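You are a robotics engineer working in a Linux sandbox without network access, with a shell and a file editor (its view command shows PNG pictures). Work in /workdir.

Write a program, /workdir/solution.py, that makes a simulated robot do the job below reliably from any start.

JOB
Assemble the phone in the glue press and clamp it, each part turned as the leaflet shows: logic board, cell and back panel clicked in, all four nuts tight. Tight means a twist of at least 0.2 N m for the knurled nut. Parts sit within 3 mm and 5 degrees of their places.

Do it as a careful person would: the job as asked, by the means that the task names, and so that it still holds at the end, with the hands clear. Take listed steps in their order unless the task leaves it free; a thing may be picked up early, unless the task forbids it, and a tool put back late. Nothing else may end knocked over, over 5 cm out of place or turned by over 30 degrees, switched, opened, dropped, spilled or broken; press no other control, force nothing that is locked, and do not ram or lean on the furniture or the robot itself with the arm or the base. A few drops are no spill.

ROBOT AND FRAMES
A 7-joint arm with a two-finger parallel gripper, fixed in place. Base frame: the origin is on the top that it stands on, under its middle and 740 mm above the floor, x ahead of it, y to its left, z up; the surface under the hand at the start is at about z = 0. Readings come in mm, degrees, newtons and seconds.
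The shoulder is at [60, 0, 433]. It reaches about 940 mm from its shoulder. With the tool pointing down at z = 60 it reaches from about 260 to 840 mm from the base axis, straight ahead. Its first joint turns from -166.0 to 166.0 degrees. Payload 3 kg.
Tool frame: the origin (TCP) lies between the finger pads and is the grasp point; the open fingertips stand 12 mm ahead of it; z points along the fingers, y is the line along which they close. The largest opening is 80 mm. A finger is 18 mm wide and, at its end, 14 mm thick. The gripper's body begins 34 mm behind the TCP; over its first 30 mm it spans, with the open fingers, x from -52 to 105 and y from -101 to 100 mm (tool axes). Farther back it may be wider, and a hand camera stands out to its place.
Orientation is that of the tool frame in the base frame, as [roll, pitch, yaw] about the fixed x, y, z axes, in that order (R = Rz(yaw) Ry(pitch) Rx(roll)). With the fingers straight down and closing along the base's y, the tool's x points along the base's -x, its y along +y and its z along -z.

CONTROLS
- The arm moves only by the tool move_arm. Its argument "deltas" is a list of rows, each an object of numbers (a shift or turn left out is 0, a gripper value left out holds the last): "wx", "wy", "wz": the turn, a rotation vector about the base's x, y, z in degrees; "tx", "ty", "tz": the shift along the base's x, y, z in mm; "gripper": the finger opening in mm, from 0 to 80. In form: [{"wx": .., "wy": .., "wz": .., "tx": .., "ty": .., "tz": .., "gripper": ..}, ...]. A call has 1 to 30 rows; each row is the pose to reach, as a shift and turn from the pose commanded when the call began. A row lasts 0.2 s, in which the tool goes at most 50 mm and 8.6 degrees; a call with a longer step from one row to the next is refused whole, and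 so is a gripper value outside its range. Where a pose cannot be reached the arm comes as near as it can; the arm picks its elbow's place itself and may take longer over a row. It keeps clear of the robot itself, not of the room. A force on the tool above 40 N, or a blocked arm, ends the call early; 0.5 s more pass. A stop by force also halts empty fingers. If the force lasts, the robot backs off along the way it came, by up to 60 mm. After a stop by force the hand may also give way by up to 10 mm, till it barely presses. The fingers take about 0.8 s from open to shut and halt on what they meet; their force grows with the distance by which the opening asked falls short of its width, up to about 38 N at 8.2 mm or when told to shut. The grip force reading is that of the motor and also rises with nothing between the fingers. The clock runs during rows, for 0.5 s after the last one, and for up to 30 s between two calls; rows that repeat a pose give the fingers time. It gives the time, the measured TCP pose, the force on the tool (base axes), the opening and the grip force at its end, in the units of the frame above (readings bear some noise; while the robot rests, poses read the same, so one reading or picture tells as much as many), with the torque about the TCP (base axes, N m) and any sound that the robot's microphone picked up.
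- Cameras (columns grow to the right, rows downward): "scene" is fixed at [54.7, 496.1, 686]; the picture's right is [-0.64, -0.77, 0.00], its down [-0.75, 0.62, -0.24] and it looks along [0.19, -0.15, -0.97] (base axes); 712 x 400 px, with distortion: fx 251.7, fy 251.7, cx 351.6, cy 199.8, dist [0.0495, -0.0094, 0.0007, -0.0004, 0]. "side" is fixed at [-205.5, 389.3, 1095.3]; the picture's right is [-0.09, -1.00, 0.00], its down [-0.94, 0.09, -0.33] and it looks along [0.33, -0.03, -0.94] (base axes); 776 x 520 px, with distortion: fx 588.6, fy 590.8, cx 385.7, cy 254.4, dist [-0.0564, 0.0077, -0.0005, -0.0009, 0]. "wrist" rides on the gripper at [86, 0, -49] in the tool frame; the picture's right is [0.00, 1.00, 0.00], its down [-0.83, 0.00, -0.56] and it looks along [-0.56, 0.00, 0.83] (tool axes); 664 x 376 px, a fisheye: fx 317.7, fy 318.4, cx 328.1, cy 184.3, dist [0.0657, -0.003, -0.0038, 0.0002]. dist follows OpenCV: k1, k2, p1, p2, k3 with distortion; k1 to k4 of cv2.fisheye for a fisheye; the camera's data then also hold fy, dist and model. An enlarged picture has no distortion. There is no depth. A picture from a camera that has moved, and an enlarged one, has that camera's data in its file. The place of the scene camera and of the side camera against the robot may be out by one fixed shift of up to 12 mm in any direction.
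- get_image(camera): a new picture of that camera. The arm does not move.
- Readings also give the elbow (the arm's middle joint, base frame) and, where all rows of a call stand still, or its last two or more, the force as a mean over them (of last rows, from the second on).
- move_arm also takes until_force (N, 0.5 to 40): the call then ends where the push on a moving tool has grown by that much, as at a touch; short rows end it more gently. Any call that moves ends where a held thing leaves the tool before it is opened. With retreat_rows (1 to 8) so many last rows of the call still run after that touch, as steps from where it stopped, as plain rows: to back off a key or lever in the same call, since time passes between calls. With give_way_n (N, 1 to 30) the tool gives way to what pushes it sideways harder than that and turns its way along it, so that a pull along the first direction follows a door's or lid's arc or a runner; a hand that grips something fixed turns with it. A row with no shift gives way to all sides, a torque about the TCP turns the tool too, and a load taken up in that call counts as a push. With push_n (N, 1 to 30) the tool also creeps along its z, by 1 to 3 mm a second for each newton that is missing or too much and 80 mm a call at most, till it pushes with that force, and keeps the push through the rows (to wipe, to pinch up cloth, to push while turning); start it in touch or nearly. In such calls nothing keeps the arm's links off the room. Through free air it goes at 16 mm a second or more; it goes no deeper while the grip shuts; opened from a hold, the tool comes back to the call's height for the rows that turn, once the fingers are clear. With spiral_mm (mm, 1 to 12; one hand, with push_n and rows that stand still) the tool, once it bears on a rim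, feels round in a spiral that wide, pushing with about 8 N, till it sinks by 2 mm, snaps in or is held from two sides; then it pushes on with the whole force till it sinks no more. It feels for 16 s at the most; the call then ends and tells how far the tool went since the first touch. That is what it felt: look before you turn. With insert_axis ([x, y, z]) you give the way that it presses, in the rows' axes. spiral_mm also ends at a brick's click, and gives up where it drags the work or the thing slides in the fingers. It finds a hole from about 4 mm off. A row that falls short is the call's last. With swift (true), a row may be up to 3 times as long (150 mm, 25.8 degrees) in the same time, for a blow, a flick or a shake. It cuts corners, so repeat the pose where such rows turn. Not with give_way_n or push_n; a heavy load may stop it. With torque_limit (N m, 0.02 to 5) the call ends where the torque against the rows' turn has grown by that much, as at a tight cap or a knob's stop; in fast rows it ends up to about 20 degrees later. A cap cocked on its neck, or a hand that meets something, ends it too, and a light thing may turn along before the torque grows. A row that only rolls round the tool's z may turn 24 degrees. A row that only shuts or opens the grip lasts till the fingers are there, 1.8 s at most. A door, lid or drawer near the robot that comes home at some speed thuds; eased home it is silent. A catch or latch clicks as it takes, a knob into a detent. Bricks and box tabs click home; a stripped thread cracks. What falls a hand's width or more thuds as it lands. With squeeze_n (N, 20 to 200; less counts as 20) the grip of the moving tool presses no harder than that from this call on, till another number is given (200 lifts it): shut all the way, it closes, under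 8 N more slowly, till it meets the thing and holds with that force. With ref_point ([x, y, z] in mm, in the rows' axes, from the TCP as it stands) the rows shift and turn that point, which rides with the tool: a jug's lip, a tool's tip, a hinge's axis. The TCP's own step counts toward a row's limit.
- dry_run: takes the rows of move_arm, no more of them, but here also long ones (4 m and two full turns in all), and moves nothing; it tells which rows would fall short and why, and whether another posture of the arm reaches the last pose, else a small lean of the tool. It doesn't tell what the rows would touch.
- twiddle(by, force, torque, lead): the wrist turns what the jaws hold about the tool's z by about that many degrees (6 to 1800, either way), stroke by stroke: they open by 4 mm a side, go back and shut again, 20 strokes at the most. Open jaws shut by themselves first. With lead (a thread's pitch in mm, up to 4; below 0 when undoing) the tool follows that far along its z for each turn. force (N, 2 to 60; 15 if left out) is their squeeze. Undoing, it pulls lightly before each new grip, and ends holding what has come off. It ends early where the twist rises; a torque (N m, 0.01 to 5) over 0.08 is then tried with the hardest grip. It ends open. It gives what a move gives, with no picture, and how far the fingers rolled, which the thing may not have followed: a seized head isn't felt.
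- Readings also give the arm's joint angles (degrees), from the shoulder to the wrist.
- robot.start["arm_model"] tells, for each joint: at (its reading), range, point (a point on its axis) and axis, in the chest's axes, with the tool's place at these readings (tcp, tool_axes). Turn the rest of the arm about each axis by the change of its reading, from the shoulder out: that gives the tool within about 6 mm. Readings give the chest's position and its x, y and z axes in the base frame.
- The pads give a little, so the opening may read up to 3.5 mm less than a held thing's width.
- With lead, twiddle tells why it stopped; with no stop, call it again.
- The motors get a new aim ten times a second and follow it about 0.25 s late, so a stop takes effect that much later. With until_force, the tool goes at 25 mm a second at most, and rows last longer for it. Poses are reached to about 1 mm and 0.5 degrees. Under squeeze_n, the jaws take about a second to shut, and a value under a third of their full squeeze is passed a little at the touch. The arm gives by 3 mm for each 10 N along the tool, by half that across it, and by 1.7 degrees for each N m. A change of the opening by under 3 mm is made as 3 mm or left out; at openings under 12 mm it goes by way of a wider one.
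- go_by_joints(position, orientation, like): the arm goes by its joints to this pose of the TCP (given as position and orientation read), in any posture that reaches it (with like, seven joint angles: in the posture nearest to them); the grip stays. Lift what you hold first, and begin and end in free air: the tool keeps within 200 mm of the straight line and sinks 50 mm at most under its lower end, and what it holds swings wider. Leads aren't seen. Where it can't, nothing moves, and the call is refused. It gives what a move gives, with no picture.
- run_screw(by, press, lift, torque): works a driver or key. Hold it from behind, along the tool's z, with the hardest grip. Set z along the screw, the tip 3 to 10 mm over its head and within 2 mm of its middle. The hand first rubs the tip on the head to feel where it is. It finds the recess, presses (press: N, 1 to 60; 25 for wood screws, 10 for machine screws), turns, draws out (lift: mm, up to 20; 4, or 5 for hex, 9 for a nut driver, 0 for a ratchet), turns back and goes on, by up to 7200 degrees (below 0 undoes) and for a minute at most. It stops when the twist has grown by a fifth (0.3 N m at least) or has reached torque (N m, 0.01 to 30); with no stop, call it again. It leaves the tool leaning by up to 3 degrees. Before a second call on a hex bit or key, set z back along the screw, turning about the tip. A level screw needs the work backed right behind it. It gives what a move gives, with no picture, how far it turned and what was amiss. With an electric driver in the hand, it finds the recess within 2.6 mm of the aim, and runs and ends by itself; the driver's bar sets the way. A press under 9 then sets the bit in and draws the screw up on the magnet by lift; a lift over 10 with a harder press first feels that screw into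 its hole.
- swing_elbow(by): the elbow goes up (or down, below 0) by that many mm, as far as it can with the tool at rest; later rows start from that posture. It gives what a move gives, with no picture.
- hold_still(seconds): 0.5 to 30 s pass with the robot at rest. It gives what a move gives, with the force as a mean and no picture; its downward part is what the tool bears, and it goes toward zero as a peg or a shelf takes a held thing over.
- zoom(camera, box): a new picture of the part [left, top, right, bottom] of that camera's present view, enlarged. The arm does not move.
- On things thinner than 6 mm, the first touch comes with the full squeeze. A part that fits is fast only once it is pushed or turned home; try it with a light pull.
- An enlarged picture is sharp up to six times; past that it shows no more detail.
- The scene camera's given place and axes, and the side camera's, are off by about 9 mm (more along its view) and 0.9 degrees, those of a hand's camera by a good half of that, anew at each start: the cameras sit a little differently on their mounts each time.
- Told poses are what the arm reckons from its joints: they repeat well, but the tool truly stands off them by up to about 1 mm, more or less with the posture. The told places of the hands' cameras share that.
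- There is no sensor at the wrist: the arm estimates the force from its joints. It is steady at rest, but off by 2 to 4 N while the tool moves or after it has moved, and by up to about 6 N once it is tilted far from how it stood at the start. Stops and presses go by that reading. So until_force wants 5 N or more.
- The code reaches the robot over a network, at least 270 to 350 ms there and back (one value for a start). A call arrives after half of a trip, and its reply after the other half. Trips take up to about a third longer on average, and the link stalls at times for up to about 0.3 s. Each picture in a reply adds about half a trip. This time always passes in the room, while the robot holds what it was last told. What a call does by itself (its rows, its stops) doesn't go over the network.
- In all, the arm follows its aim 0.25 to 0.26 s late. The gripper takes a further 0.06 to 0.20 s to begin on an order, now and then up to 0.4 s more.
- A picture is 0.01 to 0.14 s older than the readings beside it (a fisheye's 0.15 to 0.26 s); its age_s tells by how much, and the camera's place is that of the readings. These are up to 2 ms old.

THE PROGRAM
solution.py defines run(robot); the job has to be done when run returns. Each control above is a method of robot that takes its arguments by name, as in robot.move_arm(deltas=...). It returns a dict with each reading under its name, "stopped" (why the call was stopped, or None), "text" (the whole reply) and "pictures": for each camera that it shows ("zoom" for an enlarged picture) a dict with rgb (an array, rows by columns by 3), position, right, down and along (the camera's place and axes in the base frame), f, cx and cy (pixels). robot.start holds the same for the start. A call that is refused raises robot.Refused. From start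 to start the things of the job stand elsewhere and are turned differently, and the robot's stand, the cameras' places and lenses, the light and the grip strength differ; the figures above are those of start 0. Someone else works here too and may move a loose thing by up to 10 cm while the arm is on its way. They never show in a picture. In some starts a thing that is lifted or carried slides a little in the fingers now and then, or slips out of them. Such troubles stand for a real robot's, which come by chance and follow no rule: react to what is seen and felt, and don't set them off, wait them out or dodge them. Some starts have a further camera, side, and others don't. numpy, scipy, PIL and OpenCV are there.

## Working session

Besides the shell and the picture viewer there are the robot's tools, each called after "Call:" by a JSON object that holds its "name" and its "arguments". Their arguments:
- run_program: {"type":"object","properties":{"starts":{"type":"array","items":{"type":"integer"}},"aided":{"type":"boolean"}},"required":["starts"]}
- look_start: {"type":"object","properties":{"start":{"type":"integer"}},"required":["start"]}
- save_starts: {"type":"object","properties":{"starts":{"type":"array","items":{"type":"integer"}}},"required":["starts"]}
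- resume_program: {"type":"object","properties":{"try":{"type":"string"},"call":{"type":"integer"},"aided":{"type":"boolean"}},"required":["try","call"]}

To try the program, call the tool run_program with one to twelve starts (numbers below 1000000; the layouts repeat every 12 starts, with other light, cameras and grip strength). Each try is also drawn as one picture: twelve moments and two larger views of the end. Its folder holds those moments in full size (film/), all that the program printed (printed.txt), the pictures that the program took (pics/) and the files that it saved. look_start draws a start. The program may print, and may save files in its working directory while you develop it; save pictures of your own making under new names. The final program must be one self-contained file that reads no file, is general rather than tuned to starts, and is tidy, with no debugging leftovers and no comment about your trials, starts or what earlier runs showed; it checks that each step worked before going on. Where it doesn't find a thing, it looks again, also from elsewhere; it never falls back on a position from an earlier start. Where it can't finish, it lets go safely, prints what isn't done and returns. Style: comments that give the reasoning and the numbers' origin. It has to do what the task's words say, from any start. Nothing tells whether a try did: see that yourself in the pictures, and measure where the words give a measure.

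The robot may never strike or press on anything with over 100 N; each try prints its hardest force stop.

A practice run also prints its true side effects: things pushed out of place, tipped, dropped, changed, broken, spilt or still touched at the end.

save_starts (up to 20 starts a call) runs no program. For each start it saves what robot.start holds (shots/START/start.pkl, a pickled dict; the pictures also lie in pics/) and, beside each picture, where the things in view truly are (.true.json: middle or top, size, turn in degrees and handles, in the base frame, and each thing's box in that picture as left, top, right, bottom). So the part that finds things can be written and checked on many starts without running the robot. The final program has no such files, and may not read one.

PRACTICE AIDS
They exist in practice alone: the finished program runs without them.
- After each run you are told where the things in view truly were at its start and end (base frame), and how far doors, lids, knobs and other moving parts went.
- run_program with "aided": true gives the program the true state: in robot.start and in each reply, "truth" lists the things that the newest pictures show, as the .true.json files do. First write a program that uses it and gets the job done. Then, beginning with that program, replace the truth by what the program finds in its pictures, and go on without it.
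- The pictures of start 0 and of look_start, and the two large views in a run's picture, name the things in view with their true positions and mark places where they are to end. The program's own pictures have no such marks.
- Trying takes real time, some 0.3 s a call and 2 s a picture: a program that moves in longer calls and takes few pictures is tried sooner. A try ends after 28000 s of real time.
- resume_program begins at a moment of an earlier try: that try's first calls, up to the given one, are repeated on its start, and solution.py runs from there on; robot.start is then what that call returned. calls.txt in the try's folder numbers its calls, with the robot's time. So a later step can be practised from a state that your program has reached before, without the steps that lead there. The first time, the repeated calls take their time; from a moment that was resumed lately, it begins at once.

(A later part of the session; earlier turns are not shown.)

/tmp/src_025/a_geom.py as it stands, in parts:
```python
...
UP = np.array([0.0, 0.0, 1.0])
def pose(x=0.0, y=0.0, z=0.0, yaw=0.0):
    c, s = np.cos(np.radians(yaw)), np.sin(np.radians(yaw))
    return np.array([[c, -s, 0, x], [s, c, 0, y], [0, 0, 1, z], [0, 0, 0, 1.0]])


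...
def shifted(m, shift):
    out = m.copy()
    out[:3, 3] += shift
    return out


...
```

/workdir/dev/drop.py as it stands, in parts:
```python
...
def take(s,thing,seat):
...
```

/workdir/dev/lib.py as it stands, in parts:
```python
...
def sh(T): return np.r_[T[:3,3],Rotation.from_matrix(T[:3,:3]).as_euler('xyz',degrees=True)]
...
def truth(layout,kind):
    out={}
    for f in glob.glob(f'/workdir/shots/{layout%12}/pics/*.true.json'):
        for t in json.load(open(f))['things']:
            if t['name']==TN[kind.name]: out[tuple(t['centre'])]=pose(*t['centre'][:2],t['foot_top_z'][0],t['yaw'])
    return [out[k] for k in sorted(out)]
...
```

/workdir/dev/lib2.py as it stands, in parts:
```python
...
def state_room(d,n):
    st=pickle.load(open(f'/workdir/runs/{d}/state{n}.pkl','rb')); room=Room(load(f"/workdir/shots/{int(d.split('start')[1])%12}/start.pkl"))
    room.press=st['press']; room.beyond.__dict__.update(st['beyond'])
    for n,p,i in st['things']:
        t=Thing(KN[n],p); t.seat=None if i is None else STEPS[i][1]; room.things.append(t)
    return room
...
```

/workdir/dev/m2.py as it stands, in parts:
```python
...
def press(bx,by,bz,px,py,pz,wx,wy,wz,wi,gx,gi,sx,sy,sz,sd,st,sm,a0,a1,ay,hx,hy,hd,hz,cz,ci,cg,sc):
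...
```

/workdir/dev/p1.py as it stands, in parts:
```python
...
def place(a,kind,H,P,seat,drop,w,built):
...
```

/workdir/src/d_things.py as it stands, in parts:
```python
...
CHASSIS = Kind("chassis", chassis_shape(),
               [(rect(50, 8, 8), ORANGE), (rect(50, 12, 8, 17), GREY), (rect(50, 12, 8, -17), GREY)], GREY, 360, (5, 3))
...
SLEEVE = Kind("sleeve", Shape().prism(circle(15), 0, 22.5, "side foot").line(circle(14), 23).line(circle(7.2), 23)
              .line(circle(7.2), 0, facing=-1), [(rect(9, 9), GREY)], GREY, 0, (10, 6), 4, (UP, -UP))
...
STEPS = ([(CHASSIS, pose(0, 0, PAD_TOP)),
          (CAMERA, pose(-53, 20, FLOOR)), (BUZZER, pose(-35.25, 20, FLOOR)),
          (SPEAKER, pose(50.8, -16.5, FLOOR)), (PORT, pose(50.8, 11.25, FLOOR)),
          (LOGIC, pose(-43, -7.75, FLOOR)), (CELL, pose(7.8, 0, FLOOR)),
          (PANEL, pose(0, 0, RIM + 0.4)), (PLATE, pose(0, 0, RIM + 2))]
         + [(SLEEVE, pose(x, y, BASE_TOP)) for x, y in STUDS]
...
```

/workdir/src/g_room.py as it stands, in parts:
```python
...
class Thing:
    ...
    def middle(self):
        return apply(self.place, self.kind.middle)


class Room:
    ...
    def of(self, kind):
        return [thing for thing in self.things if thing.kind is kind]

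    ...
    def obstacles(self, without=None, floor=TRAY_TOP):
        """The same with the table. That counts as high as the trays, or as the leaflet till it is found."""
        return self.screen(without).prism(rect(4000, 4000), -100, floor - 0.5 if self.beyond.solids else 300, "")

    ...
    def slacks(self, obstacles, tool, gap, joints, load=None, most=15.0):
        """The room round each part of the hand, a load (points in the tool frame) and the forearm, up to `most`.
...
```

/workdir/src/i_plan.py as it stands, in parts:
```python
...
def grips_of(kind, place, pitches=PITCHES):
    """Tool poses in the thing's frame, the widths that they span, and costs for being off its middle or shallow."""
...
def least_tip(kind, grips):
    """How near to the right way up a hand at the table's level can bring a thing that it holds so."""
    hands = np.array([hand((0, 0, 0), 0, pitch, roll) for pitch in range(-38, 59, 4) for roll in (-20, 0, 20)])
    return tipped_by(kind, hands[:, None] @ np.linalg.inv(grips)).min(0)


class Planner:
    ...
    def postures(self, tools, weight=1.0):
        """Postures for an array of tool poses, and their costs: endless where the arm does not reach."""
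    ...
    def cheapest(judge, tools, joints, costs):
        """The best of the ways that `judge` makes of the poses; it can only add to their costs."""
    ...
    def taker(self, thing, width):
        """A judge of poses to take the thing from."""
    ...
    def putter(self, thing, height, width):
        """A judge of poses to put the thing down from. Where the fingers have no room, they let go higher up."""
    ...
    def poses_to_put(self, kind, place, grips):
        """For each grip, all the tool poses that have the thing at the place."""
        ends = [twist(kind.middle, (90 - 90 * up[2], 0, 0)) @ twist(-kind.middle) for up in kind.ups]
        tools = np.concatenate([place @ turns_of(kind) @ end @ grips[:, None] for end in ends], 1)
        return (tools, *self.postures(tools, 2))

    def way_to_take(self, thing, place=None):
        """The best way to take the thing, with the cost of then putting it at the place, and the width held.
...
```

```bash
cd /workdir && python3 dev/dsum.py 026 x
```

```text
# 026_start1
  92 camera (-52,20,23) t27: N wrong N wrong N SEEKFAIL GAVEUP 
  145 buzzer (-117,6,2) t0: A 
  213 speaker (-166,-45,6) t36: 40N 
  266 port (-93,-43,13) t0: N 
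  433 back (-302,99,16) t0: J J J J J J J GAVEUP 
  S N N wrong 1354 sleeve (142,111,20) t0: wrong N wrong N N wrong N GAVEUP 
  N wrong N N wrong N wrong N N N wrong N GAVEUP 
  N D M M 40N D M M D GAVEUP 
  1730 nut (-17,-120,7) t0: wrong 
  1775 nut (-17,-120,7) t0: wrong 
  1879 nut (-237,-219,13) t90: N N N SEEKFAIL GAVEUP 
# 026_start13
  85 camera (-136,-244,2) t180: A N A 
  205 buzzer (-120,-241,7) t90: A 
  339 speaker (-120,-240,10) t90: N wrong N A 40N 
  487 port (-136,-247,2) t180: A A A A A S N GAVEUP 
  655 logic (-138,-244,2) t180: N A A A D A A GAVEUP 
  N wrong N wrong N wrong N wrong N wrong N wrong D wrong S GAVEUP 
  957 back (544,127,1) t180: A room room room room room room GAVEUP 
  P A 
  P 
  P 
  1497 nut (-18,-119,7) t0: wrong 
  1549 nut (-18,-119,7) t0: wrong N wrong 
  1630 nut (-17,-119,7) t0: wrong N wrong 
  N wrong N wrong N wrong N wrong N wrong N wrong N wrong N GAVEUP 
# 026_start2
  136 buzzer (-78,39,19) t90: wrong N wrong N wrong S N wrong D wrong N wrong W GAVEUP 
  287 speaker (-19,63,14) t0: 40N 
  340 port (-53,-52,14) t180: N SEEKFAIL GAVEUP 
  372 logic (-43,19,27) t24: N 
  563 pressure (2,127,13) t163: N D D D D D D GAVEUP 
  692 sleeve (38,-47,24) t0: J J J J J J J GAVEUP 
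  N N wrong N N wrong 1522 sleeve (-37,47,24) t0: wrong N 
  D D wrong 1655 sleeve (-37,47,24) t0: wrong N wrong N wrong D 
  1737 bar (5,-68,20) t15: the press was not found 
  1844 nut (239,192,7) t0: wrong 
  slip wrong N wrong 1923 nut (-38,47,58) t0: wrong A wrong N wrong N SEEKFAIL GAVEUP 
  SEEKFAIL GAVEUP 
  SEEKFAIL GAVEUP 
# 026_start22
  93 camera (-104,-270,2) t180: D N wrong A wrong N wrong N SEEKFAIL GAVEUP 
  197 buzzer (-93,-210,7) t90: wrong N wrong N wrong N wrong D wrong D wrong N wrong D GAVEUP 
  324 speaker (-150,-240,10) t90: W W D A L A 
  542 port (-150,-240,15) t90: A N wrong N 
  684 logic (-168,-240,2) t180: N SEEKFAIL GAVEUP 
  723 cell (-35,-270,2) t180: A N 
  P A 
  P A 
  P 
  P 
  1315 nut (154,-151,7) t0: wrong 
  1370 nut (-30,-269,13) t90: wrong 
  1429 nut (-30,-268,13) t90: wrong N wrong N wrong N wrong A 
  N wrong 1561 nut (-38,-46,59) t0: wrong A wrong 
# 026_start4
  88 camera (-54,20,20) t0: N 
  174 speaker (-117,-50,9) t90: A 
  370 logic (-46,80,9) t20: S N 40N S 
  525 back (-14,-1,28) t3: J J J 
  926 pressure (-21,147,5) t180: P P P P slip wrong N wrong N GAVEUP 
  1111 sleeve (2,121,12) t0: N 
  1164 sleeve (-39,47,24) t0: wrong N N wrong 
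  N N wrong N N wrong N wrong N wrong N wrong M GAVEUP 
  1492 bar (-1,59,25) t78: W W D N wrong P P P GAVEUP 
  1693 nut (186,-157,7) t0: wrong N wrong slip wrong 
  1771 nut (187,-157,7) t0: wrong 
  1818 nut (264,-190,13) t90: wrong N wrong N wrong N wrong N wrong N wrong N wrong N GAVEUP 
  wrong N wrong N wrong N wrong N wrong N wrong 1976 nut (264,-190,13) t90: wrong N wrong N GAVEUP 
# 026_start8
  79 chassis (-46,154,4) t0: D D D D D D D GAVEUP 
  .. 145 camera (-164,78,10) t0: A 
```

```bash
cd /workdir && awk '$1>=425 && $1<=640' runs/026_start1/log.txt | cut -c1-190 | grep -v '^ *[0-9]* *[0-9]* *\. ' | head -70
```

```text
 426    994  settle -> False [ 0.34 -0.06  0.39] [0.14 0.22 0.15] 
 428    998  grasp -> gap 56.80 58.00 36.30 
 428    998 put
 428    998  way_to_put -> cost 1.1 lean 8 drop 0.0 q [  4  40  11 150   9 -17 -42] 
 430   1003 ! put raised Trouble('SLIP')
 430   1003 trouble: SLIP
 433   1007 ## DROPPED back panel from [720. 255.  66.] press [-302.   99.   16.] TRUE [729.0, 262.0, 17.0] t 0 y -138.00 433
 435   1008 take_stock -> [435] [('back', 729, 260, 19, -138, 9)] sup[0.34, 0.32, 0.27]/30 sure 0.75 [6s]
 435   1008 seek found [728.76 260.16  19.65] 9.71 TRUE [729 262  17] t0 y-138
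 435   1008 take back panel
 435   1008  way_to_take -> cost 0.7 lean 10 drop 0.0 q [ 19  69   1  69  12  46 -31] w 58.00 [  0.  -1.  10. 180.   0.   0.] 
 439   1019  measure -> True [437, 439] [ 729.57  261.94   15.93   -0.18    0.29 -138.44] sup[0.76, 0.87, 0.79]/8 sure 0.88 TRUE [729 262  17] t0 y-138 
 439   1019  way_to_take -> cost 0.0 lean 0 drop 0.0 q [ 21  67   0  74   0  39 -20] w 58.00 [  0.  -1.  10. 180.   0.   0.] 
 442   1025  measure -> True [437, 439, 442] [ 729.74  261.71   15.92    0.      0.38 -138.41] sup[0.7, 0.87, 0.93]/8 sure 0.86 TRUE [729 262  17] t0 y-138 
 445   1033  settle -> False [ 0.2  -0.05  0.38] [0.1  0.19 0.01] 
 448   1040  grasp -> gap 56.80 58.00 35.40 
 448   1040 put
 448   1040  way_to_put -> cost 0.0 lean 0 drop 0.0 q [ 17  39   0 146   1  -4 -29] 
 452   1044  measure_hold -> True [452] [ 0.52 -0.45  1.29  0.05 -0.01  0.  ] sup[0.84]/1 sure 0.00
 453   1044  measure_press -> True [450, 453] [ 446.53  119.29    0.39 -135.02] sup[0.95]/1 sure 0.00 
 457   1052  settle -> False [-0.09  0.28  0.02] [-0.21 -0.02  0.22] 
 460   1056  way_to_put -> cost 0.0 lean 0 drop 0.0 q [ 17  39   0 145   1  -4 -29] 
 462   1058  measure_hold -> True [462] [ 0.22 -0.23  0.31  0.13  0.06  0.04] sup[0.85]/1 sure 0.00
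 463   1058  measure_press -> True [450, 463] [ 446.51  119.34    0.37 -135.03] sup[0.94]/1 sure 0.00 
 467   1065  settle -> False [-0.2   0.14 -0.14] [ 0.03  0.13 -0.04] 
 470   1070  way_to_put -> cost 0.1 lean 0 drop 0.0 q [ 17  39   1 145   1  -4 -29] 
 472   1071  measure_hold -> True [472] [ 0.2   0.19  0.06  0.    0.   -0.12] sup[0.85]/1 sure 0.00
 473   1071  measure_press -> True [450, 473] [ 446.48  119.21    0.37 -135.02] sup[0.94]/1 sure 0.00 
 475   1076  settle -> False [ 0.    0.19 -0.08] [-0.11 -0.15 -0.16] 
 478   1081  way_to_put -> cost 0.1 lean 0 drop 0.0 q [ 17  39   1 145   1  -4 -29] 
 480   1082  measure_hold -> True [480] [ 0.1  -0.14  0.18  0.04  0.1   0.09] sup[0.78]/1 sure 0.00
 481   1082  measure_press -> True [450, 481] [ 446.54  119.21    0.34 -135.02] sup[0.94]/1 sure 0.00 
 491   1096  settle -> False [-0.2   0.35  0.44] [-0.07  0.17  0.03] 
 494   1101  way_to_put -> cost 0.1 lean 0 drop 0.0 q [ 17  39   1 145   1  -4 -29] 
 496   1102  measure_hold -> True [496] [-0.69  0.29 -0.54 -0.19  0.45 -0.03] sup[0.92]/1 sure 0.00
 497   1102  measure_press -> True [450, 497] [ 446.44  119.11    0.21 -135.02] sup[0.94]/1 sure 0.00 
 507   1117  settle -> False [ 0.53 -0.14  0.13] [-0.03  0.13  0.  ] 
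 510   1122  way_to_put -> cost 0.1 lean 1 drop 0.0 q [ 17  39   0 145  -1  -3 -27] 
 512   1123  measure_hold -> True [512] [ 0.18 -0.32  0.3   0.17  0.08 -0.01] sup[0.82]/1 sure 0.00
 513   1123  measure_press -> True [450, 513] [ 446.48  119.17    0.31 -135.02] sup[0.94]/1 sure 0.00 
 519   1133  settle -> False [ 0.15  0.17 -0.17] [-0.1  -0.05 -0.01] 
 522   1138  way_to_put -> cost 0.1 lean 1 drop 0.0 q [ 17  39   0 145   0  -3 -28] 
 524   1139  measure_hold -> True [524] [ 0.21 -0.08 -0.11  0.02 -0.07  0.01] sup[0.82]/1 sure 0.00
 525   1139  measure_press -> True [450, 525] [ 446.34  119.16    0.39 -135.02] sup[0.95]/1 sure 0.00 
 527   1144  settle -> False [-0.02  0.04  0.13] [-0.16 -0.16 -0.  ] 
 530   1149  way_to_put -> cost 0.1 lean 1 drop 0.0 q [ 17  39   0 145   0  -3 -28] 
 532   1150  measure_hold -> True [532] [ 0.25  0.12  0.26 -0.01  0.05  0.01] sup[0.83]/1 sure 0.00
 533   1150  measure_press -> True [450, 533] [ 446.43  119.28    0.41 -135.02] sup[0.95]/1 sure 0.00 
 543   1164  settle -> False [-0.29 -0.94  0.58] [ 0.09 -0.11  0.  ] 
 546   1169 ! put raised Trouble('it does not go into its seat')
 546   1169 trouble: it does not go into its seat
 547   1171 put
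 547   1171  way_to_put -> cost 4.1 lean 1 drop 0.0 q [ 17  39   0 145   0  -3 -28] 
 551   1174  measure_hold -> True [551] [-0.42 -0.04 -0.29 -0.05 -0.05 -0.07] sup[0.83]/1 sure 0.00
 552   1174  measure_press -> True [549, 552] [ 446.61  119.15    0.48 -135.01] sup[0.94]/1 sure 0.00 
 562   1189  settle -> False [ 0.18 -0.02 -0.08] [ 0.02  0.03 -0.07] 
 565   1194  way_to_put -> cost 4.1 lean 1 drop 0.0 q [ 17  39   0 145   0  -3 -28] 
 567   1195  measure_hold -> True [567] [ 0.07  0.19 -0.14 -0.03 -0.01 -0.05] sup[0.84]/1 sure 0.00
 568   1195  measure_press -> True [549, 568] [ 446.68  119.21    0.44 -135.02] sup[0.93]/1 sure 0.00 
 570   1200  settle -> False [ 0.1  -0.17 -0.08] [ 0.04  0.07 -0.11] 
 573   1204  way_to_put -> cost 4.1 lean 1 drop 0.0 q [ 17  39   0 145   0  -3 -28] 
 575   1206  measure_hold -> True [575] [0.03 0.03 0.14 0.01 0.02 0.1 ] sup[0.83]/1 sure 0.00
 576   1206  measure_press -> True [549, 576] [ 446.67  119.18    0.45 -135.02] sup[0.94]/1 sure 0.00 
 578   1211  settle -> False [0.19 0.22 0.05] [-0.03 -0.02 -0.11] 
 581   1216  way_to_put -> cost 4.1 lean 1 drop 0.0 q [ 17  39   0 145   0  -3 -28] 
 583   1217  measure_hold -> True [583] [-0.14  0.03 -0.13 -0.04 -0.02 -0.01] sup[0.82]/1 sure 0.00
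 584   1217  measure_press -> True [549, 584] [ 446.68  119.22    0.46 -135.02] sup[0.93]/1 sure 0.00 
 588   1224  settle -> False [0.24 0.09 0.12] [-0.01  0.02 -0.12] 
 591   1229  way_to_put -> cost 4.1 lean 1 drop 0.0 q [ 17  39   0 145   0  -3 -28] 
 593   1230  measure_hold -> True [593] [0.27 0.02 0.27 0.04 0.29 0.03] sup[0.82]/1 sure 0.00
```

```bash
cd /workdir && awk '$1>=365 && $1<=900' runs/026_start4/log.txt | cut -c1-200 | grep -v 'way_to_put\|measure_hold\|measure_press\|settle' | grep -v '^ *[0-9]* *[0-9]* *\. ' | head -70; echo; awk '$1>=555 && $1<=760' runs/026_start2/log.txt | cut -c1-200 | grep -v 'way_to_put\|measure_hold\|measure_press\|settle' | head -90
```

```text
 365    815  grasp -> gap 31.90 32.80 38.70 
 365    815 put
 366    820  ! move_arm  ['heard: thud'] [ 443.2 -313.6  138.9] [0.8 0.3 1. ] gap 45.80
 367    822 ! put raised Trouble('SLIP')
 367    822 trouble: SLIP
 370    825 ## DROPPED logic board from [ 443. -313.  129.] press [-46.  80.   9.] TRUE [445.0, -311.0, 9.0] t 20 y -173.00 370
 372    827 take_stock -> [372] [('logi', 443, -311, 7, -173, 19)] sup[0.48, 0.48, 0.32]/30 sure 0.72 [9s]
 372    827 seek found [ 443.3  -311.81    8.98] 19.89 TRUE [ 445 -311    9] t20 y-173
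 372    827 take logic board
 372    827  way_to_take -> cost 8.7 lean 20 drop 0.0 q [ -43   46    2  119   32   30 -170] w 32.80 [  1.   0.  12. 180.   0.  90.] [5s]
 376    846  measure -> True [374, 376] [ 443.55 -311.16    5.78  -19.55    4.47 -172.87] sup[0.87, 0.63, 0.68]/7 sure 0.64 TRUE [ 445 -311    9] t20 y-173 
 376    846  way_to_take -> cost 9.0 lean 20 drop 0.0 q [ -43   47    1  119   30   30 -168] w 32.80 [  1.   0.  12. 180.   0.  90.] 
 379    859  measure -> True [374, 376, 379] [ 443.63 -310.99    6.63  -19.98    3.77 -172.98] sup[0.84, 0.57, 0.72]/7 sure 0.69 TRUE [ 445 -311    9] t20 y-173 [5s]
 385    876  ! grasp raised Trouble('the fingers did not shut on it')
 385    876 ! take raised Trouble('the fingers did not shut on it')
 385    876 trouble: the fingers did not shut on it
 387    879 take logic board
 387    879  way_to_take -> cost 8.6 lean 20 drop 0.0 q [-43  47   1 118  29  31  13] w 32.80 [  -1.    0.   12. -180.    0.  -90.] 
 391    886  measure -> False [389, 391] [ 443.63 -310.99    6.63  -19.98    3.77 -172.98] sup[0.07, 0.19, 0.08]/6 sure 0.08 TRUE [ 477 -373    2] t0 y175 
 391    886  measure -> False [391] [ 443.63 -310.99    6.63  -19.98    3.77 -172.98] sup[0.12, 0.13, 0.1]/6 sure 0.05 TRUE [ 477 -373    2] t0 y175 
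 391    886 ! take raised Trouble('it is not where it was seen')
 391    886 trouble: it is not where it was seen
 395    894 take_stock -> [395] [('logi', 475, -373, 1, 175, 2)] sup[0.41, 0.3, 0.44]/24 sure 0.81 
 395    894 seek found [ 474.54 -373.41    3.04] 2.24 TRUE [ 477 -373    2] t0 y175
 395    894 take logic board
 395    894  way_to_take -> cost 6.3 lean 2 drop 0.0 q [ -42   50    1  116    7   13 -135] w 32.80 [  1.   0.  12. 180.   0.  90.] [6s]
 399    909  measure -> True [397, 399] [ 475.27 -373.66   -0.18    0.22    0.16  174.98] sup[0.66, 0.72, 0.77]/8 sure 0.70 TRUE [ 477 -373    2] t0 y175 
 399    909  way_to_take -> cost 6.1 lean 0 drop 0.0 q [-42  50   0 115   0  14  53] w 32.80 [  -1.    0.   12. -180.    0.  -90.] 
 402    924  measure -> True [397, 399, 402] [ 475.58 -373.89    0.26    0.02    0.16  174.89] sup[0.63, 0.74, 0.78]/8 sure 0.72 TRUE [ 477 -373    2] t0 y175 
 407    937  ! move_arm stopped in row 1: the force on the tool passed its limit at 40 N (the readings are from after the stop); the commanded pose is now the measured one  [ 475.6 -374.    12.6] [-1.
 409    941  ! grasp raised Trouble('the fingers did not shut on it')
 409    941 ! take raised Trouble('the fingers did not shut on it')
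 409    941 trouble: the fingers did not shut on it
 411    944 take logic board
 411    944  way_to_take -> cost 6.0 lean 0 drop 0.0 q [ -42   50    0  116    0   14 -127] w 32.80 [  1.   0.  12. 180.   0.  90.] [5s]
 415    953  measure -> True [413, 415] [ 475.25 -374.35    0.08   -0.44    0.16  174.89] sup[0.64, 0.71, 0.7]/8 sure 0.70 TRUE [ 476 -374    2] t0 y175 
 415    953  way_to_take -> cost 6.0 lean 0 drop 0.0 q [ -42   50    0  115    2   14 -128] w 32.80 [  1.   0.  12. 180.   0.  90.] 
 418    966  measure -> True [413, 415, 418] [ 475.24 -374.23    0.21   -0.14    0.36  174.95] sup[0.62, 0.69, 0.74]/8 sure 0.67 TRUE [ 476 -374    2] t0 y175 
 424    981  grasp -> gap 31.90 32.80 37.60 
 424    981 put
 433    993  release [ 0.04  0.15 13.48 -0.01  0.19  0.03]
 436    996 inspect -> [436] [ 0.18  1.88  2.26 -0.82 -0.78 -0.04] sup[0.61]/1 sure 0.59 
 436    996 way_to_touch -> cost 0.0 lean 0 drop 0.0 q [-30  40   0 139   0   1 -60] [-43.   -7.8  34.1 180.    0.   30. ] 
 442   1010 touch -> 23.35 
 444   1016 ! move_arm  along as the tool got ['heard: snap'] [ 442.6 -223.7   34.5] [-1.   1.3  3.6] gap 0.00
 445   1018 clicks -> True 
 445   1018 == done logic board in its place real 1266 cpu 348
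 445   1018 take cell
 445   1018  way_to_take -> cost 1.6 lean 1 drop 0.0 q [-12  71   0  64  -1  45  58] w 63.40 [  -1.    0.   14. -180.    0.  -90.] 
 449   1026  measure -> True [449] [ 781.42 -149.31   15.13    0.06   -0.72 -159.28] sup[0.75, 0.92, 0.89]/4 sure 0.91  
 451   1028  measure -> True [449, 451] [ 780.86 -150.09   15.9    -0.22   -0.33 -159.38] sup[0.59, 0.81, 0.79]/4 sure 0.80  
 456   1039  grasp -> gap 62.10 63.40 37.30 
 456   1039 put
 458   1046 ! put raised Trouble('SLIP')
 458   1046 trouble: SLIP
 461   1050 ## DROPPED cell from [ 623. -288.   75.] press [-245.   48.   15.] TRUE [644.0, -281.0, 15.0] t 8 y -166.00 461
 463   1051 take_stock -> [463] [('cell', 643, -282, 6, -166, 5)] sup[0.51, 0.47, 0.6]/30 sure 0.95 [22s]
 463   1051 seek found [ 643.48 -281.82    8.51] 5.90 TRUE [ 644 -281   15] t8 y-166
 463   1051 take cell
 463   1051  way_to_take -> cost 4.0 lean 6 drop 0.0 q [-25  59   0  92  -8  33 -32] w 52.80 [ -0.  -1.  14. 180.   0.   0.] 
 467   1082  measure -> True [465, 467] [ 642.83 -282.09   12.33   -0.22   -8.93 -166.01] sup[0.89, 0.8, 0.89]/7 sure 0.90 TRUE [ 644 -281   15] t8 y-166 
 467   1082  way_to_take -> cost 2.1 lean 9 drop 0.0 q [-24  59   0  89  -8  39 -32] w 52.80 [  0.  -1.  14. 180.   0.   0.] 
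 470   1089  measure -> True [465, 467, 470] [ 642.99 -281.97   12.25   -0.17   -8.78 -166.06] sup[0.91, 0.79, 0.92]/7 sure 0.91 TRUE [ 644 -281   15] t8 y-166 
 475   1102  grasp -> gap 51.90 52.80 38.20 
 475   1102 put
 487   1119  release [ 0.26  0.37  4.56  0.02 -0.08 -0.14]
 490   1123 inspect -> [490] [ 1.61  0.3   2.44  0.05 -1.45  0.05] sup[0.94]/1 sure 0.93 
 490   1123 way_to_touch -> cost 0.0 lean 0 drop 0.0 q [-35  38   0 146   0  -4 -35] [  7.8   0.   34.2 180.    0.    0. ] 
 495   1133 touch -> 23.45 
 497   1139 ! move_arm  along as the tool got ['heard: snap'] [ 392.5 -231.5   34.8] [-0.9  0.4  3.9] gap 0.00

 558   1368  grasp -> gap 56.20 57.00 32.90 
 558   1368 put
 560   1374 ! put raised Trouble('SLIP')
 560   1374 trouble: SLIP
 563   1377 ## DROPPED pressure plate from [ 469. -287.   87.] press [  2. 127.  13.] TRUE [448.0, -358.0, 13.0] t 163 y -160.00 563
 565   1379 take_stock -> [565] [('pres', 450, -360, 18, 19, 171)] sup[0.33, 0.51, 0.52]/25 sure 0.72 [7s]
 565   1379 seek found [ 450.12 -361.15   12.71] 171.69 TRUE [ 448 -358   13] t163 y-160
 565   1379 take pressure plate
 565   1379  way_to_take -> NONE w 0  
 565   1379  way_to_take -> cost 26.6 lean 32 drop 0.0 q [ -52   46    6  120  100   23 -168] w 57.00 [-31.  -1.  -6.   0. -35. 180.] 
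 569   1391  measure -> True [567, 569] [ 450.11 -359.31   24.33  173.59    3.88   19.22] sup[0.64, 0.64, 0.54]/6 sure 0.59 TRUE [ 448 -358   13] t163 y-160 
 569   1391  way_to_take -> NONE w 0  
 569   1391  way_to_take -> cost 24.2 lean 32 drop 0.0 q [ -51   45    5  120   98   23 -164] w 57.00 [-19.  -1.  -6.   0. -35. 180.] 
 572   1400  measure -> False [567, 569, 572] [ 450.11 -359.31   24.33  173.59    3.88   19.22] sup[0.44, 0.42, 0.43]/5 sure 0.50 TRUE [ 428 -413    5] t180 y-152 
 572   1400  measure -> False [572] [ 450.11 -359.31   24.33  173.59    3.88   19.22] sup[0.27, 0.29, 0.28]/5 sure 0.26 TRUE [ 428 -413    5] t180 y-152 
 572   1400 ! take raised Trouble('it is not where it was seen')
 572   1400 trouble: it is not where it was seen
 576   1412 take_stock -> [576] [('pres', 428, -413, 7, 28, 177)] sup[0.17, 0.44, 0.45]/25 sure 0.97 [7s]
 576   1412 seek found [ 428.16 -412.75    2.47] 177.89 TRUE [ 428 -413    5] t180 y-152
 576   1412 take pressure plate
 576   1412  way_to_take -> NONE w 0  
 576   1412  way_to_take -> NONE w 0  
 580   1425  measure -> True [578, 580] [ 428.02 -412.51    9.51  179.99   -0.02   27.64] sup[0.91, 0.94, 0.91]/7 sure 0.92 TRUE [ 428 -413    5] t180 y-152 
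 580   1425  way_to_take -> NONE w 0  
 580   1425  way_to_take -> NONE w 0  
 580   1425  drag
 580   1425 ! take raised Trouble('it had to be dragged clear')
 580   1425 trouble: it had to be dragged clear
 584   1432 take_stock -> [584] [('pres', 427, -412, 9, 28, 178)] sup[0.54, 0.49, 0.49]/20 sure 0.97 [5s]
 584   1432 seek found [ 427.43 -412.54    4.36] 178.98 TRUE [ 428 -413    5] t180 y-152
 584   1432 take pressure plate
 584   1432  way_to_take -> NONE w 0  
 584   1432  way_to_take -> NONE w 0  
 588   1442  measure -> True [586, 588] [ 428.07 -412.88    9.68 -179.48    0.05   27.57] sup[0.83, 0.98, 0.98]/7 sure 0.96 TRUE [ 428 -413    5] t180 y-152 
 588   1442  way_to_take -> NONE w 0  
 588   1442  way_to_take -> NONE w 0  
 588   1442  drag
 588   1442 ! take raised Trouble('it had to be dragged clear')
 588   1442 trouble: it had to be dragged clear
 592   1449 take_stock -> [592] [('pres', 428, -412, 9, 28, 179)] sup[0.56, 0.52, 0.53]/20 sure 0.97 [5s]
 592   1449 seek found [ 428.1  -412.33    4.31] 179.71 TRUE [ 428 -413    5] t180 y-152
 592   1449 take pressure plate
 592   1449  way_to_take -> NONE w 0  
 592   1449  way_to_take -> NONE w 0  
 596   1460  measure -> True [594, 596] [ 427.94 -412.73    9.6   179.99    0.05   27.63] sup[0.94, 0.94, 0.9]/7 sure 0.92 TRUE [ 428 -413    5] t180 y-152 
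 596   1460  way_to_take -> NONE w 0  
 596   1460  way_to_take -> NONE w 0  
 596   1460  drag
 596   1460 ! take raised Trouble('it had to be dragged clear')
 596   1460 trouble: it had to be dragged clear
 600   1468 take_stock -> [600] [('pres', 428, -413, 9, 28, 179)] sup[0.54, 0.59, 0.59]/20 sure 0.97 
 600   1468 seek found [ 428.41 -412.8     4.27] 179.36 TRUE [ 428 -413    5] t180 y-152
 600   1468 take pressure plate
 600   1468  way_to_take -> NONE w 0  
 600   1468  way_to_take -> NONE w 0  
 604   1477  measure -> True [602, 604] [ 428.11 -412.95    9.75 -179.44    0.02   27.6 ] sup[0.73, 0.98, 0.98]/7 sure 0.96 TRUE [ 428 -413    5] t180 y-152 
 604   1477  way_to_take -> NONE w 0  
 604   1477  way_to_take -> NONE w 0  
 604   1477  drag
 604   1477 ! take raised Trouble('it had to be dragged clear')
 604   1477 trouble: it had to be dragged clear
 608   1484 take_stock -> [608] [('pres', 428, -412, 9, 28, 179)] sup[0.47, 0.5, 0.5]/20 sure 0.97 
 608   1484 seek found [ 427.88 -412.2     4.25] 179.65 TRUE [ 428 -413    5] t180 y-152
 608   1484 take pressure plate
 608   1484  way_to_take -> NONE w 0  
 608   1484  way_to_take -> NONE w 0  
 612   1491  measure -> True [610, 612] [ 427.93 -412.62    9.5  -179.97    0.04   27.63] sup[0.95, 0.94, 0.91]/7 sure 0.92 TRUE [ 428 -413    5] t180 y-152 
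 612   1491  way_to_take -> NONE w 0  
 612   1491  way_to_take -> NONE w 0  
 612   1491  drag
 612   1491 ! take raised Trouble('it had to be dragged clear')
 612   1491 trouble: it had to be dragged clear
 616   1498 take_stock -> [616] [('pres', 428, -412, 9, 28, 179)] sup[0.17, 0.44, 0.45]/20 sure 0.97 
 616   1498 seek found [ 428.23 -412.52    4.15] 179.47 TRUE [ 428 -413    5] t180 y-152
 616   1498 take pressure plate
 616   1498  way_to_take -> NONE w 0  
 616   1498  way_to_take -> NONE w 0  
 620   1506  measure -> True [618, 620] [ 427.94 -413.66    9.65 -179.55   -0.07   27.62] sup[0.74, 0.98, 0.97]/7 sure 0.96 TRUE [ 428 -413    5] t180 y-152 
 620   1506  way_to_take -> NONE w 0  
 620   1506  way_to_take -> NONE w 0  
 620   1506  drag
 620   1506 ! take raised Trouble('it had to be dragged clear')
 620   1506 trouble: it had to be dragged clear
 622   1511 !! GAVE UP pressure plate in its place
 622   1511 == done pressure plate in its place real 1869 cpu 659
 622   1511 way_to_take -> cost 0.0 lean 0 drop 0.0 q [-22  39   0 153   0 -12 -92] w 15.09 [  0.  -0.  25. 180.   0.  70.] 
 622   1511 way_to_take -> cost 0.1 lean 1 drop 0.0 q [ -15   39    1  155    0  -14 -115] w 15.09 [  0.   0.  25. 180.   0. 100.] 
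 622   1511 way_to_take -> cost 0.0 lean 0 drop 0.0 q [-81  37   0 151   0  -8 -32] w 15.09 [ -0.  -0.  25. 180.   0. -50.] 
 622   1511 way_to_take -> cost 0.0 lean 0 drop 0.0 q [ -76   48    0  118    0   14 -106] w 15.09 [  0.  -0.  25. 180.   0.  30.] 
 622   1511 take sleeve
```

```bash
cd /workdir && cut -c1-200 runs/026_start8/log.txt | head -60
```

```text
   6      8 !REFUSED go_by_joints it found no way there; nothing [-13.6, -17.2, 1.4, 126.0, -2.9, 86.0, -11.9] [ 31. -59. -83. 172. -78.  60.  -8.] [ 304. -120.  223.]
   7     14 !REFUSED go_by_joints it found no way there; nothing [-13.6, -17.5, 1.4, 124.8, -2.9, 87.4, -12.0] [ 31. -59. -83. 172. -78.  60.  -8.] [ 304. -120.  223.]
   8     16 !REFUSED go_by_joints it found no way there; nothing [-13.6, -17.6, 1.4, 123.5, -2.9, 88.9, -12.0] [ 31. -59. -83. 172. -78.  60.  -8.] [ 304. -120.  223.]
   9     17 !REFUSED go_by_joints it found no way there; nothing [-13.6, -17.8, 1.3, 122.3, -2.9, 90.3, -12.1] [ 31. -59. -83. 172. -78.  60.  -8.] [ 304. -120.  223.]
  10     19 !REFUSED go_by_joints it found no way there; nothing [-13.5, -18.0, 1.3, 121.1, -2.9, 91.7, -12.2] [ 31. -59. -83. 172. -78.  60.  -8.] [ 304. -120.  223.]
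  11     21 !REFUSED go_by_joints it found no way there; nothing [-13.1, -32.6, 1.2, 131.9, -2.6, 95.3, -12.2] [ 14. -63. -84. 172. -80.  64.  36.] [ 257. -187.  223.]
  12     23 !REFUSED go_by_joints it found no way there; nothing [-13.0, -32.4, 1.1, 130.2, -2.6, 96.9, -12.3] [ 14. -63. -84. 172. -80.  64.  36.] [ 257. -187.  223.]
  13     24 !REFUSED go_by_joints it found no way there; nothing [-13.0, -32.3, 1.1, 128.6, -2.7, 98.4, -12.3] [ 14. -63. -84. 172. -80.  64.  36.] [ 257. -187.  223.]
  14     26 !REFUSED go_by_joints it found no way there; nothing [-13.0, -32.9, 1.1, 127.7, -2.7, 100.0, -12.4] [ 14. -63. -84. 172. -80.  64.  36.] [ 257. -187.  223.]
  15     28 !REFUSED go_by_joints it found no way there; nothing [-13.0, -32.7, 1.1, 126.1, -2.7, 101.3, -12.4] [ 14. -63. -84. 172. -80.  64.  36.] [ 257. -187.  223.]
  15     28 !REFUSED go_by_joints it found no way there; nothing [-13.0, -32.7, 1.1, 126.1, -2.7, 101.3, -12.4] [  4. -54. -81. 172. -75.  55.  54.] [ 225. -218.  223.]
  16     30 !REFUSED go_by_joints it found no way there; nothing [-13.0, -32.4, 1.1, 124.5, -2.7, 102.7, -12.5] [  4. -54. -81. 172. -75.  55.  54.] [ 225. -218.  223.]
  17     32 !REFUSED go_by_joints it found no way there; nothing [-12.9, -32.1, 1.1, 122.8, -2.7, 104.0, -12.5] [  4. -54. -81. 172. -75.  55.  54.] [ 225. -218.  223.]
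  18     33 !REFUSED go_by_joints it found no way there; nothing [-12.9, -31.8, 1.1, 121.1, -2.8, 105.4, -12.6] [  4. -54. -81. 172. -75.  55.  54.] [ 225. -218.  223.]
  19     35 !REFUSED go_by_joints it found no way there; nothing [-12.5, -42.3, 1.0, 126.6, -2.7, 110.4, -12.6] [  4. -54. -81. 172. -75.  55.  54.] [ 225. -218.  223.]
  27     52 !REFUSED go_by_joints it found no way there; nothing [-39.2, 7.4, -1.4, 172.7, -52.6, -0.1, 102.3] [ 16. -32. -60. 172. -69.  35.  46.] [ 323. -155.  241.]
  28     57 !REFUSED go_by_joints it found no way there; nothing [41.2, -43.5, -77.3, 165.1, -63.5, 48.5, 21.6] [ 34. -54. -78. 172. -73.  56.  25.] [ 317. -100.  231.]
  29     58 !REFUSED go_by_joints it found no way there; nothing [38.2, -50.5, -74.9, 166.8, -65.3, 55.2, 22.6] [ 34. -54. -78. 172. -73.  56.  25.] [ 317. -100.  231.]
  30     60 !REFUSED go_by_joints it found no way there; nothing [37.0, -51.8, -72.4, 166.7, -63.3, 57.0, 21.8] [ 34. -54. -78. 172. -73.  56.  25.] [ 317. -100.  231.]
  31     62 !REFUSED go_by_joints it found no way there; nothing [35.8, -53.1, -70.0, 166.7, -61.5, 58.8, 21.0] [ 34. -54. -78. 172. -73.  56.  25.] [ 317. -100.  231.]
  31     62 !REFUSED go_by_joints it found no way there; nothing [35.8, -53.1, -70.0, 166.7, -61.5, 58.8, 21.0] [ 13. -52. -80. 172. -74.  54.  33.] [ 258. -190.  223.]
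  32     64 !REFUSED go_by_joints it found no way there; nothing [32.4, -66.2, -72.0, 166.7, -66.9, 71.0, 26.4] [ 13. -52. -80. 172. -74.  54.  33.] [ 258. -190.  223.]
  33     66 !REFUSED go_by_joints it found no way there; nothing [33.8, -71.6, -71.5, 166.0, -67.5, 76.7, 27.5] [ 13. -52. -80. 172. -74.  54.  33.] [ 258. -190.  223.]
  34     68 !REFUSED go_by_joints it found no way there; nothing [33.4, -72.0, -69.3, 165.7, -65.5, 77.7, 27.1] [ 13. -52. -80. 172. -74.  54.  33.] [ 258. -190.  223.]
  35     69 !REFUSED go_by_joints it found no way there; nothing [33.2, -72.5, -67.2, 165.2, -63.5, 78.8, 26.6] [ 13. -52. -80. 172. -74.  54.  33.] [ 258. -190.  223.]
  35     69 !REFUSED go_by_joints it found no way there; nothing [33.2, -72.5, -67.2, 165.2, -63.5, 78.8, 26.6] [ 30. -51. -80. 172. -74.  53. -10.] [ 305. -124.  223.]
  36     71 !REFUSED go_by_joints it found no way there; nothing [33.0, -72.8, -65.2, 164.7, -61.7, 79.8, 26.3] [ 30. -51. -80. 172. -74.  53. -10.] [ 305. -124.  223.]
  37     73 !REFUSED go_by_joints it found no way there; nothing [33.0, -73.1, -63.3, 164.1, -59.8, 80.8, 26.0] [ 30. -51. -80. 172. -74.  53. -10.] [ 305. -124.  223.]
  38     75 !REFUSED go_by_joints it found no way there; nothing [32.9, -73.4, -61.4, 163.5, -58.1, 81.9, 25.7] [ 30. -51. -80. 172. -74.  53. -10.] [ 305. -124.  223.]
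  39     76 !REFUSED go_by_joints it found no way there; nothing [33.0, -73.6, -59.7, 162.8, -56.4, 82.9, 25.4] [ 30. -51. -80. 172. -74.  53. -10.] [ 305. -124.  223.]
  41     81 calibrate_camera -> [-3.24  0.99 -2.02 -0.09 -0.18 -0.06] [230.67 -99.62  -0.02   0.     0.   -89.99] sup[0.99, 0.94, 0.97]/5 sure 0.00 [8s]
  63    113 take_stock -> [44, 46, 48, 50, 53, 55, 57, 59, 61, 63] [('back', 345, 276, 16, -80, 0), ('chas', 371, 119, 16, -80, 0), ('pres', 241, -304, 16, -95, 0), ('cell', 207, 278, 16, -80, 1), ('b
  63    113 take chassis
  63    113  way_to_take -> NONE w 0  [7s]
  63    113  way_to_take -> cost 0.5 lean 0 drop 0.0 q [ 20  38   0 156   0 -15 -79] w 58.00 [  0.  -1.  15. 180.   0.   0.] 
  67    150  measure -> True [67] [370.39 118.3   15.95   0.01   0.03 -80.46] sup[0.65, 0.99, 1.0]/4 sure 0.99  
  69    153  measure -> True [67, 69] [370.3  118.36  15.98  -0.02   0.07 -80.45] sup[0.68, 0.99, 0.99]/4 sure 0.99  
  72    160  settle -> False [ 0.03  0.33 -0.18] [ 0.21  0.12 -0.05] 
  74    164  grasp -> gap 57.20 58.00 31.60 
  74    164 put
  74    164  way_to_put -> NONE 
  74    164 set_aside
  74    164  way_to_put -> cost 0.0 lean 0 drop 0.0 q [ 20  38   0 156   0 -15 -79] 
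  74    164  way_to_take -> NONE w 0  [6s]
  75    173  ! move_arm  ['heard: thud'] [392.7 -67.9 146.8] [-0.5  1.6  0.3] gap 71.20
  76    175 ! set_aside raised Trouble('SLIP')
  76    175 trouble: SLIP
  79    178 ## DROPPED chassis from [392. -69. 136.] press [-46. 154.   4.] TRUE [385.0, -54.0, 4.0] t 0 y -92.00 79
  81    180 take_stock -> [81] [('chas', 385, -54, 0, -92, 0)] sup[0.76, 0.77, 0.64]/30 sure 1.00 [10s]
  81    180 seek found [385.31 -53.89   3.55] 0.41 TRUE [385 -54   4] t0 y-92
  81    180 take chassis
  81    180  way_to_take -> NONE w 0  
  81    180  way_to_take -> NONE w 0  
  85    196  measure -> True [83, 85] [385.28 -54.25   0.03  -0.1    0.15 -91.82] sup[0.63, 0.92, 0.97]/8 sure 0.91 TRUE [385 -54   4] t0 y-92 
  85    196  way_to_take -> NONE w 0  
  85    196  way_to_take -> NONE w 0  
  85    196  drag
  85    196 ! take raised Trouble('it had to be dragged clear')
  85    196 trouble: it had to be dragged clear
  88    206 take_stock -> [88] [('chas', 385, -54, -1, -92, 0)] sup[0.8, 0.81, 0.67]/30 sure 1.00 [9s]
```

```bash
cd /workdir && cat > /tmp/a.py <<'E'
exec(open('/workdir/dev/lib2.py').read())
room=state_room('026_start8',79)
print([(t.kind.name[:4],*t.middle.round().astype(int).tolist()) for t in room.things])
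t=Thing(CHASSIS,pose(385.3,-54.25,0,-91.8),True); room.things.append(t)
P=Planner(room)
print(P.way_to_take(t)[0].cost)
grips,widths,costs=grips_of(t.kind,t.place)
tools=t.place@grips; J,C=P.postures(tools)
k=np.argsort(C+costs)[:5]
ob=room.obstacles(floor=0)
for i in k: print(sh(tools[i]),C[i],costs[i],widths[i],list(np.round(list(room.slacks(ob,shifted(tools[i],UP),widths[i]+7,J[i])),2)))
print(least_tip(CHASSIS,grips)[k])
E
OMP_NUM_THREADS=1 python3 /tmp/a.py; cat dev/t9.py
```

```text
[('back', 345, 276, 17), ('pres', 241, -304, 21), ('cell', 207, 278, 18), ('bar', 116, -323, 20), ('bar', 122, -253, 20), ('logi', 210, 203, 18), ('port', 286, 84, 18), ('spea', 271, 142, 18), ('came', 217, 133, 18), ('nut', 168, -396, 15), ('nut', 215, -428, 15), ('nut', 472, -451, 9), ('nut', 320, -543, 5), ('slee', 404, -513, 13), ('slee', 497, -517, 13), ('slee', 412, -64, 12), ('slee', 239, -387, 20), ('buzz', 226, 74, 18)]
inf
[ 384.26  -54.22   15.   -180.      0.    -91.8 ] 0.00019106855711942665 0.0 58.0 [np.float64(-1.69), np.float64(-10.48), np.float64(-10.48), np.float64(15.0), np.float64(15.0), np.float64(15.0)]
[386.34 -54.28  15.   180.     0.    88.2 ] 0.00019165657067949946 0.0 58.0 [np.float64(-1.93), np.float64(-12.31), np.float64(-12.31), np.float64(15.0), np.float64(15.0), np.float64(15.0)]
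[ 384.44  -48.22   15.   -180.      0.    -91.8 ] 0.00019018201350601505 0.1935483870967742 58.0 [np.float64(0.54), np.float64(-10.82), np.float64(-10.82), np.float64(15.0), np.float64(15.0), np.float64(15.0)]
[386.53 -48.29  15.   180.     0.    88.2 ] 0.00019080972421512592 0.1935483870967742 58.0 [np.float64(0.37), np.float64(-12.65), np.float64(-12.65), np.float64(15.0), np.float64(15.0), np.float64(15.0)]
[ 384.07  -60.21   15.   -180.      0.    -91.8 ] 0.00019208162960253195 0.1935483870967742 58.0 [np.float64(-1.49), np.float64(-10.14), np.float64(-10.14), np.float64(15.0), np.float64(15.0), np.float64(15.0)]
[2. 2. 2. 2. 2.]
exec(open('/workdir/dev/lib.py').read())
for n in map(int,sys.argv[1:]):
    room=mkroom(n); pl=Planner(room); t=time.time(); line=''
    for kind,seat in STEPS:
        th=next(x for x in room.things if x.kind is kind and x.seat is None); G=room.press@seat
        way,w=pl.way_to_take(th,G)
        if way.tool is None:
            way,w=pl.way_to_take(th); line+=f' {kind.name[:4]}:NONE({way.cost:.0f})'
        else:
            H=inv(way.tool)@th.place; p=pl.way_to_put(th,H,w,G); g=inv(H)
            line+=f' {kind.name[:4]}:{way.cost:.0f}'+(f'p{180-tilt_of(g):.0f}' if tilt_of(g)<179 else '')+(f'd{p.drop:.0f}' if p.drop else '')
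        th.place=G; th.seat=seat
    print(n,round(time.time()-t),line,flush=True)
```

```bash
cd /workdir && (OMP_NUM_THREADS=1 python3 dev/t9.py 8 5 7 4 &) ; cat > /tmp/a.py <<'E'
exec(open('/workdir/dev/lib2.py').read())
room=state_room('026_start8',63)
print([p[:3,3].round() for p in truth(8,SLEEVE)])
t=room.of(CHASSIS)[0]; P=Planner(room); goal=room.press@STEPS[0][1]
grips,widths,costs=grips_of(t.kind,t.place)
puts=P.poses_to_put(CHASSIS,goal,grips); put=P.putter(t,15,58); take=P.taker(t,58)
tools=t.place@grips; J,C=P.postures(tools); ob=room.obstacles()
n=0
for k in np.argsort(costs+puts[2].min(1)):
    w=P.cheapest(put,*(p[k] for p in puts))
    if w.tool is not None:
        print(sh(grips[k]).round(),round(costs[k],1),round(w.cost,1),w.drop,'take',round(C[k],1),np.round(list(room.slacks(ob,tools[k],65,J[k])),1),take(0,tools[k],J[k]).cost if np.isfinite(C[k]) else '');n+=1
        if n>25:break
E
OMP_NUM_THREADS=1 python3 /tmp/a.py; sleep 45
```

```text
[array([ 239., -388.,    8.]), array([ 404., -514.,    0.]), array([412., -65.,   0.]), array([ 497., -519.,    0.])]
[ 54.   1.  17. 180. -16. 180.] 1.7 8.7 13.125 take 1.1 [ 3.4 -8.9 -8.2 15.  15.  15. ] inf
[ 54.   1.  19. 180. -16. 180.] 3.3 8.0 11.25 take 1.1 [ 3.4 -9.2 -9.1 15.  15.  15. ] inf
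[ 54.  -1.  17. 180.  16.   0.] 1.7 13.0 13.125 take 1.2 [ 3.4 -9.5 -9.1 15.  15.  15. ] inf
[ 54.  -1.  19. 180.  16.   0.] 3.3 12.2 11.25 take 1.1 [ 3.4 -9.1 -8.8 15.  15.  15. ] inf
[ 57.   1.  18. 180. -50. 180.] 1.7 13.4 13.125 take 4.2 [  3.4  -9.5 -16.8  13.   15.   15. ] inf
[ 57.   1.  17. 180. -54. 180.] 1.7 14.4 13.125 take 4.7 [  3.4  -9.4 -19.6   8.   15.   15. ] inf
[ 57.   1.  20. 180. -50. 180.] 3.3 12.6 11.25 take 4.2 [  3.4  -8.9 -15.9  15.   15.   15. ] inf
[ 58.   1.  17. 180. -57. 180.] 1.7 15.2 13.125 take 5.1 [  3.4  -9.4 -20.8   4.3  15.   15. ] inf
[ 57.   1.  19. 180. -54. 180.] 3.3 13.6 11.25 take 4.7 [  3.4  -9.4 -18.6  10.   15.   15. ] inf
[ 58.   1.  19. 180. -57. 180.] 3.3 14.4 11.25 take 5.1 [  3.4  -9.4 -20.7   6.3  15.   15. ] inf
```

Call:
{"name": "look_start", "arguments": {"start": 8}}

```text
time: 0.0
position: [484.6, -11.8, 269.7]
orientation: [180.0, 0.0, 180.0]
ft_force: [0.0, 0.0, 0.0]
wrist_torque: [0.0, 0.0, 0.0]
finger_gap: 80.0
grasp_force: 0.0
joint angles: [14.0, -4.4, -15.9, 151.3, -2.2, 33.0, 0.0]
elbow: [118.9, -9.0, 754.1]
chest position: [-0.0, 0.1, 433.0]
chest axes: [[1.0, 0.0, 0.0], [0.0, 1.0, 0.0], [0.0, 0.0, 1.0]]
pictures: runs/027_start8/pics/000_scene.png, runs/027_start8/pics/000_wrist.png, runs/027_start8/pics/000_side.png
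```

View /workdir/runs/027_start8/pics/000_scene.png

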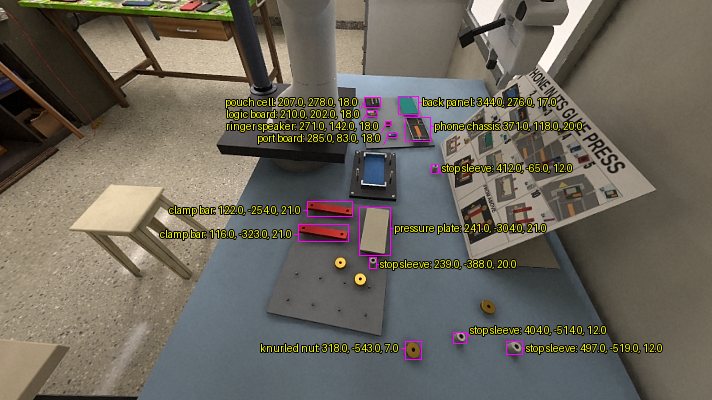

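```bash
cd /workdir && OMP_NUM_THREADS=1 python3 dev/t9.py 8 5 & cd /workdir && OMP_NUM_THREADS=1 python3 dev/t9.py 7 4; wait
```

```text
7 29  chas:1 came:9p24d12 buzz:10p35d6 spea:7p8d12 port:8p8d13 logi:9p16d13 cell:4d4 back:1 pres:1 slee:0 slee:1 slee:4p16 slee:0 bar:2 bar:0 nut:2p8 nut:2p8 nut:7p30 nut:1
8 52  chas:NONE(1) came:9p24d12 buzz:7p24d6 spea:8p16d12 port:8p8d13 logi:11p24d13 cell:6p16d3 back:13p16d10 pres:7p16d3 slee:3p16 slee:5p24 slee:14p35 slee:1p8 bar:5p24 bar:3 nut:4p16 nut:4p16 nut:8p16 nut:2p8
4 38  chas:0 came:5d12 buzz:3d5 spea:5d12 port:5d13 logi:5d13 cell:2d4 back:2p8 pres:0 slee:0 slee:2p8 slee:0 slee:0 bar:2 bar:1 nut:1 nut:3p24 nut:5p24 nut:5p24
5 17  chas:0 came:5d12 buzz:3d5 spea:5d12 port:5d13 logi:5d13 cell:2d4 back:6p16d3 pres:0 slee:17p54 slee:3p16 slee:1 slee:0 bar:2 bar:1 nut:3p8 nut:5p24 nut:2p8 nut:1
```

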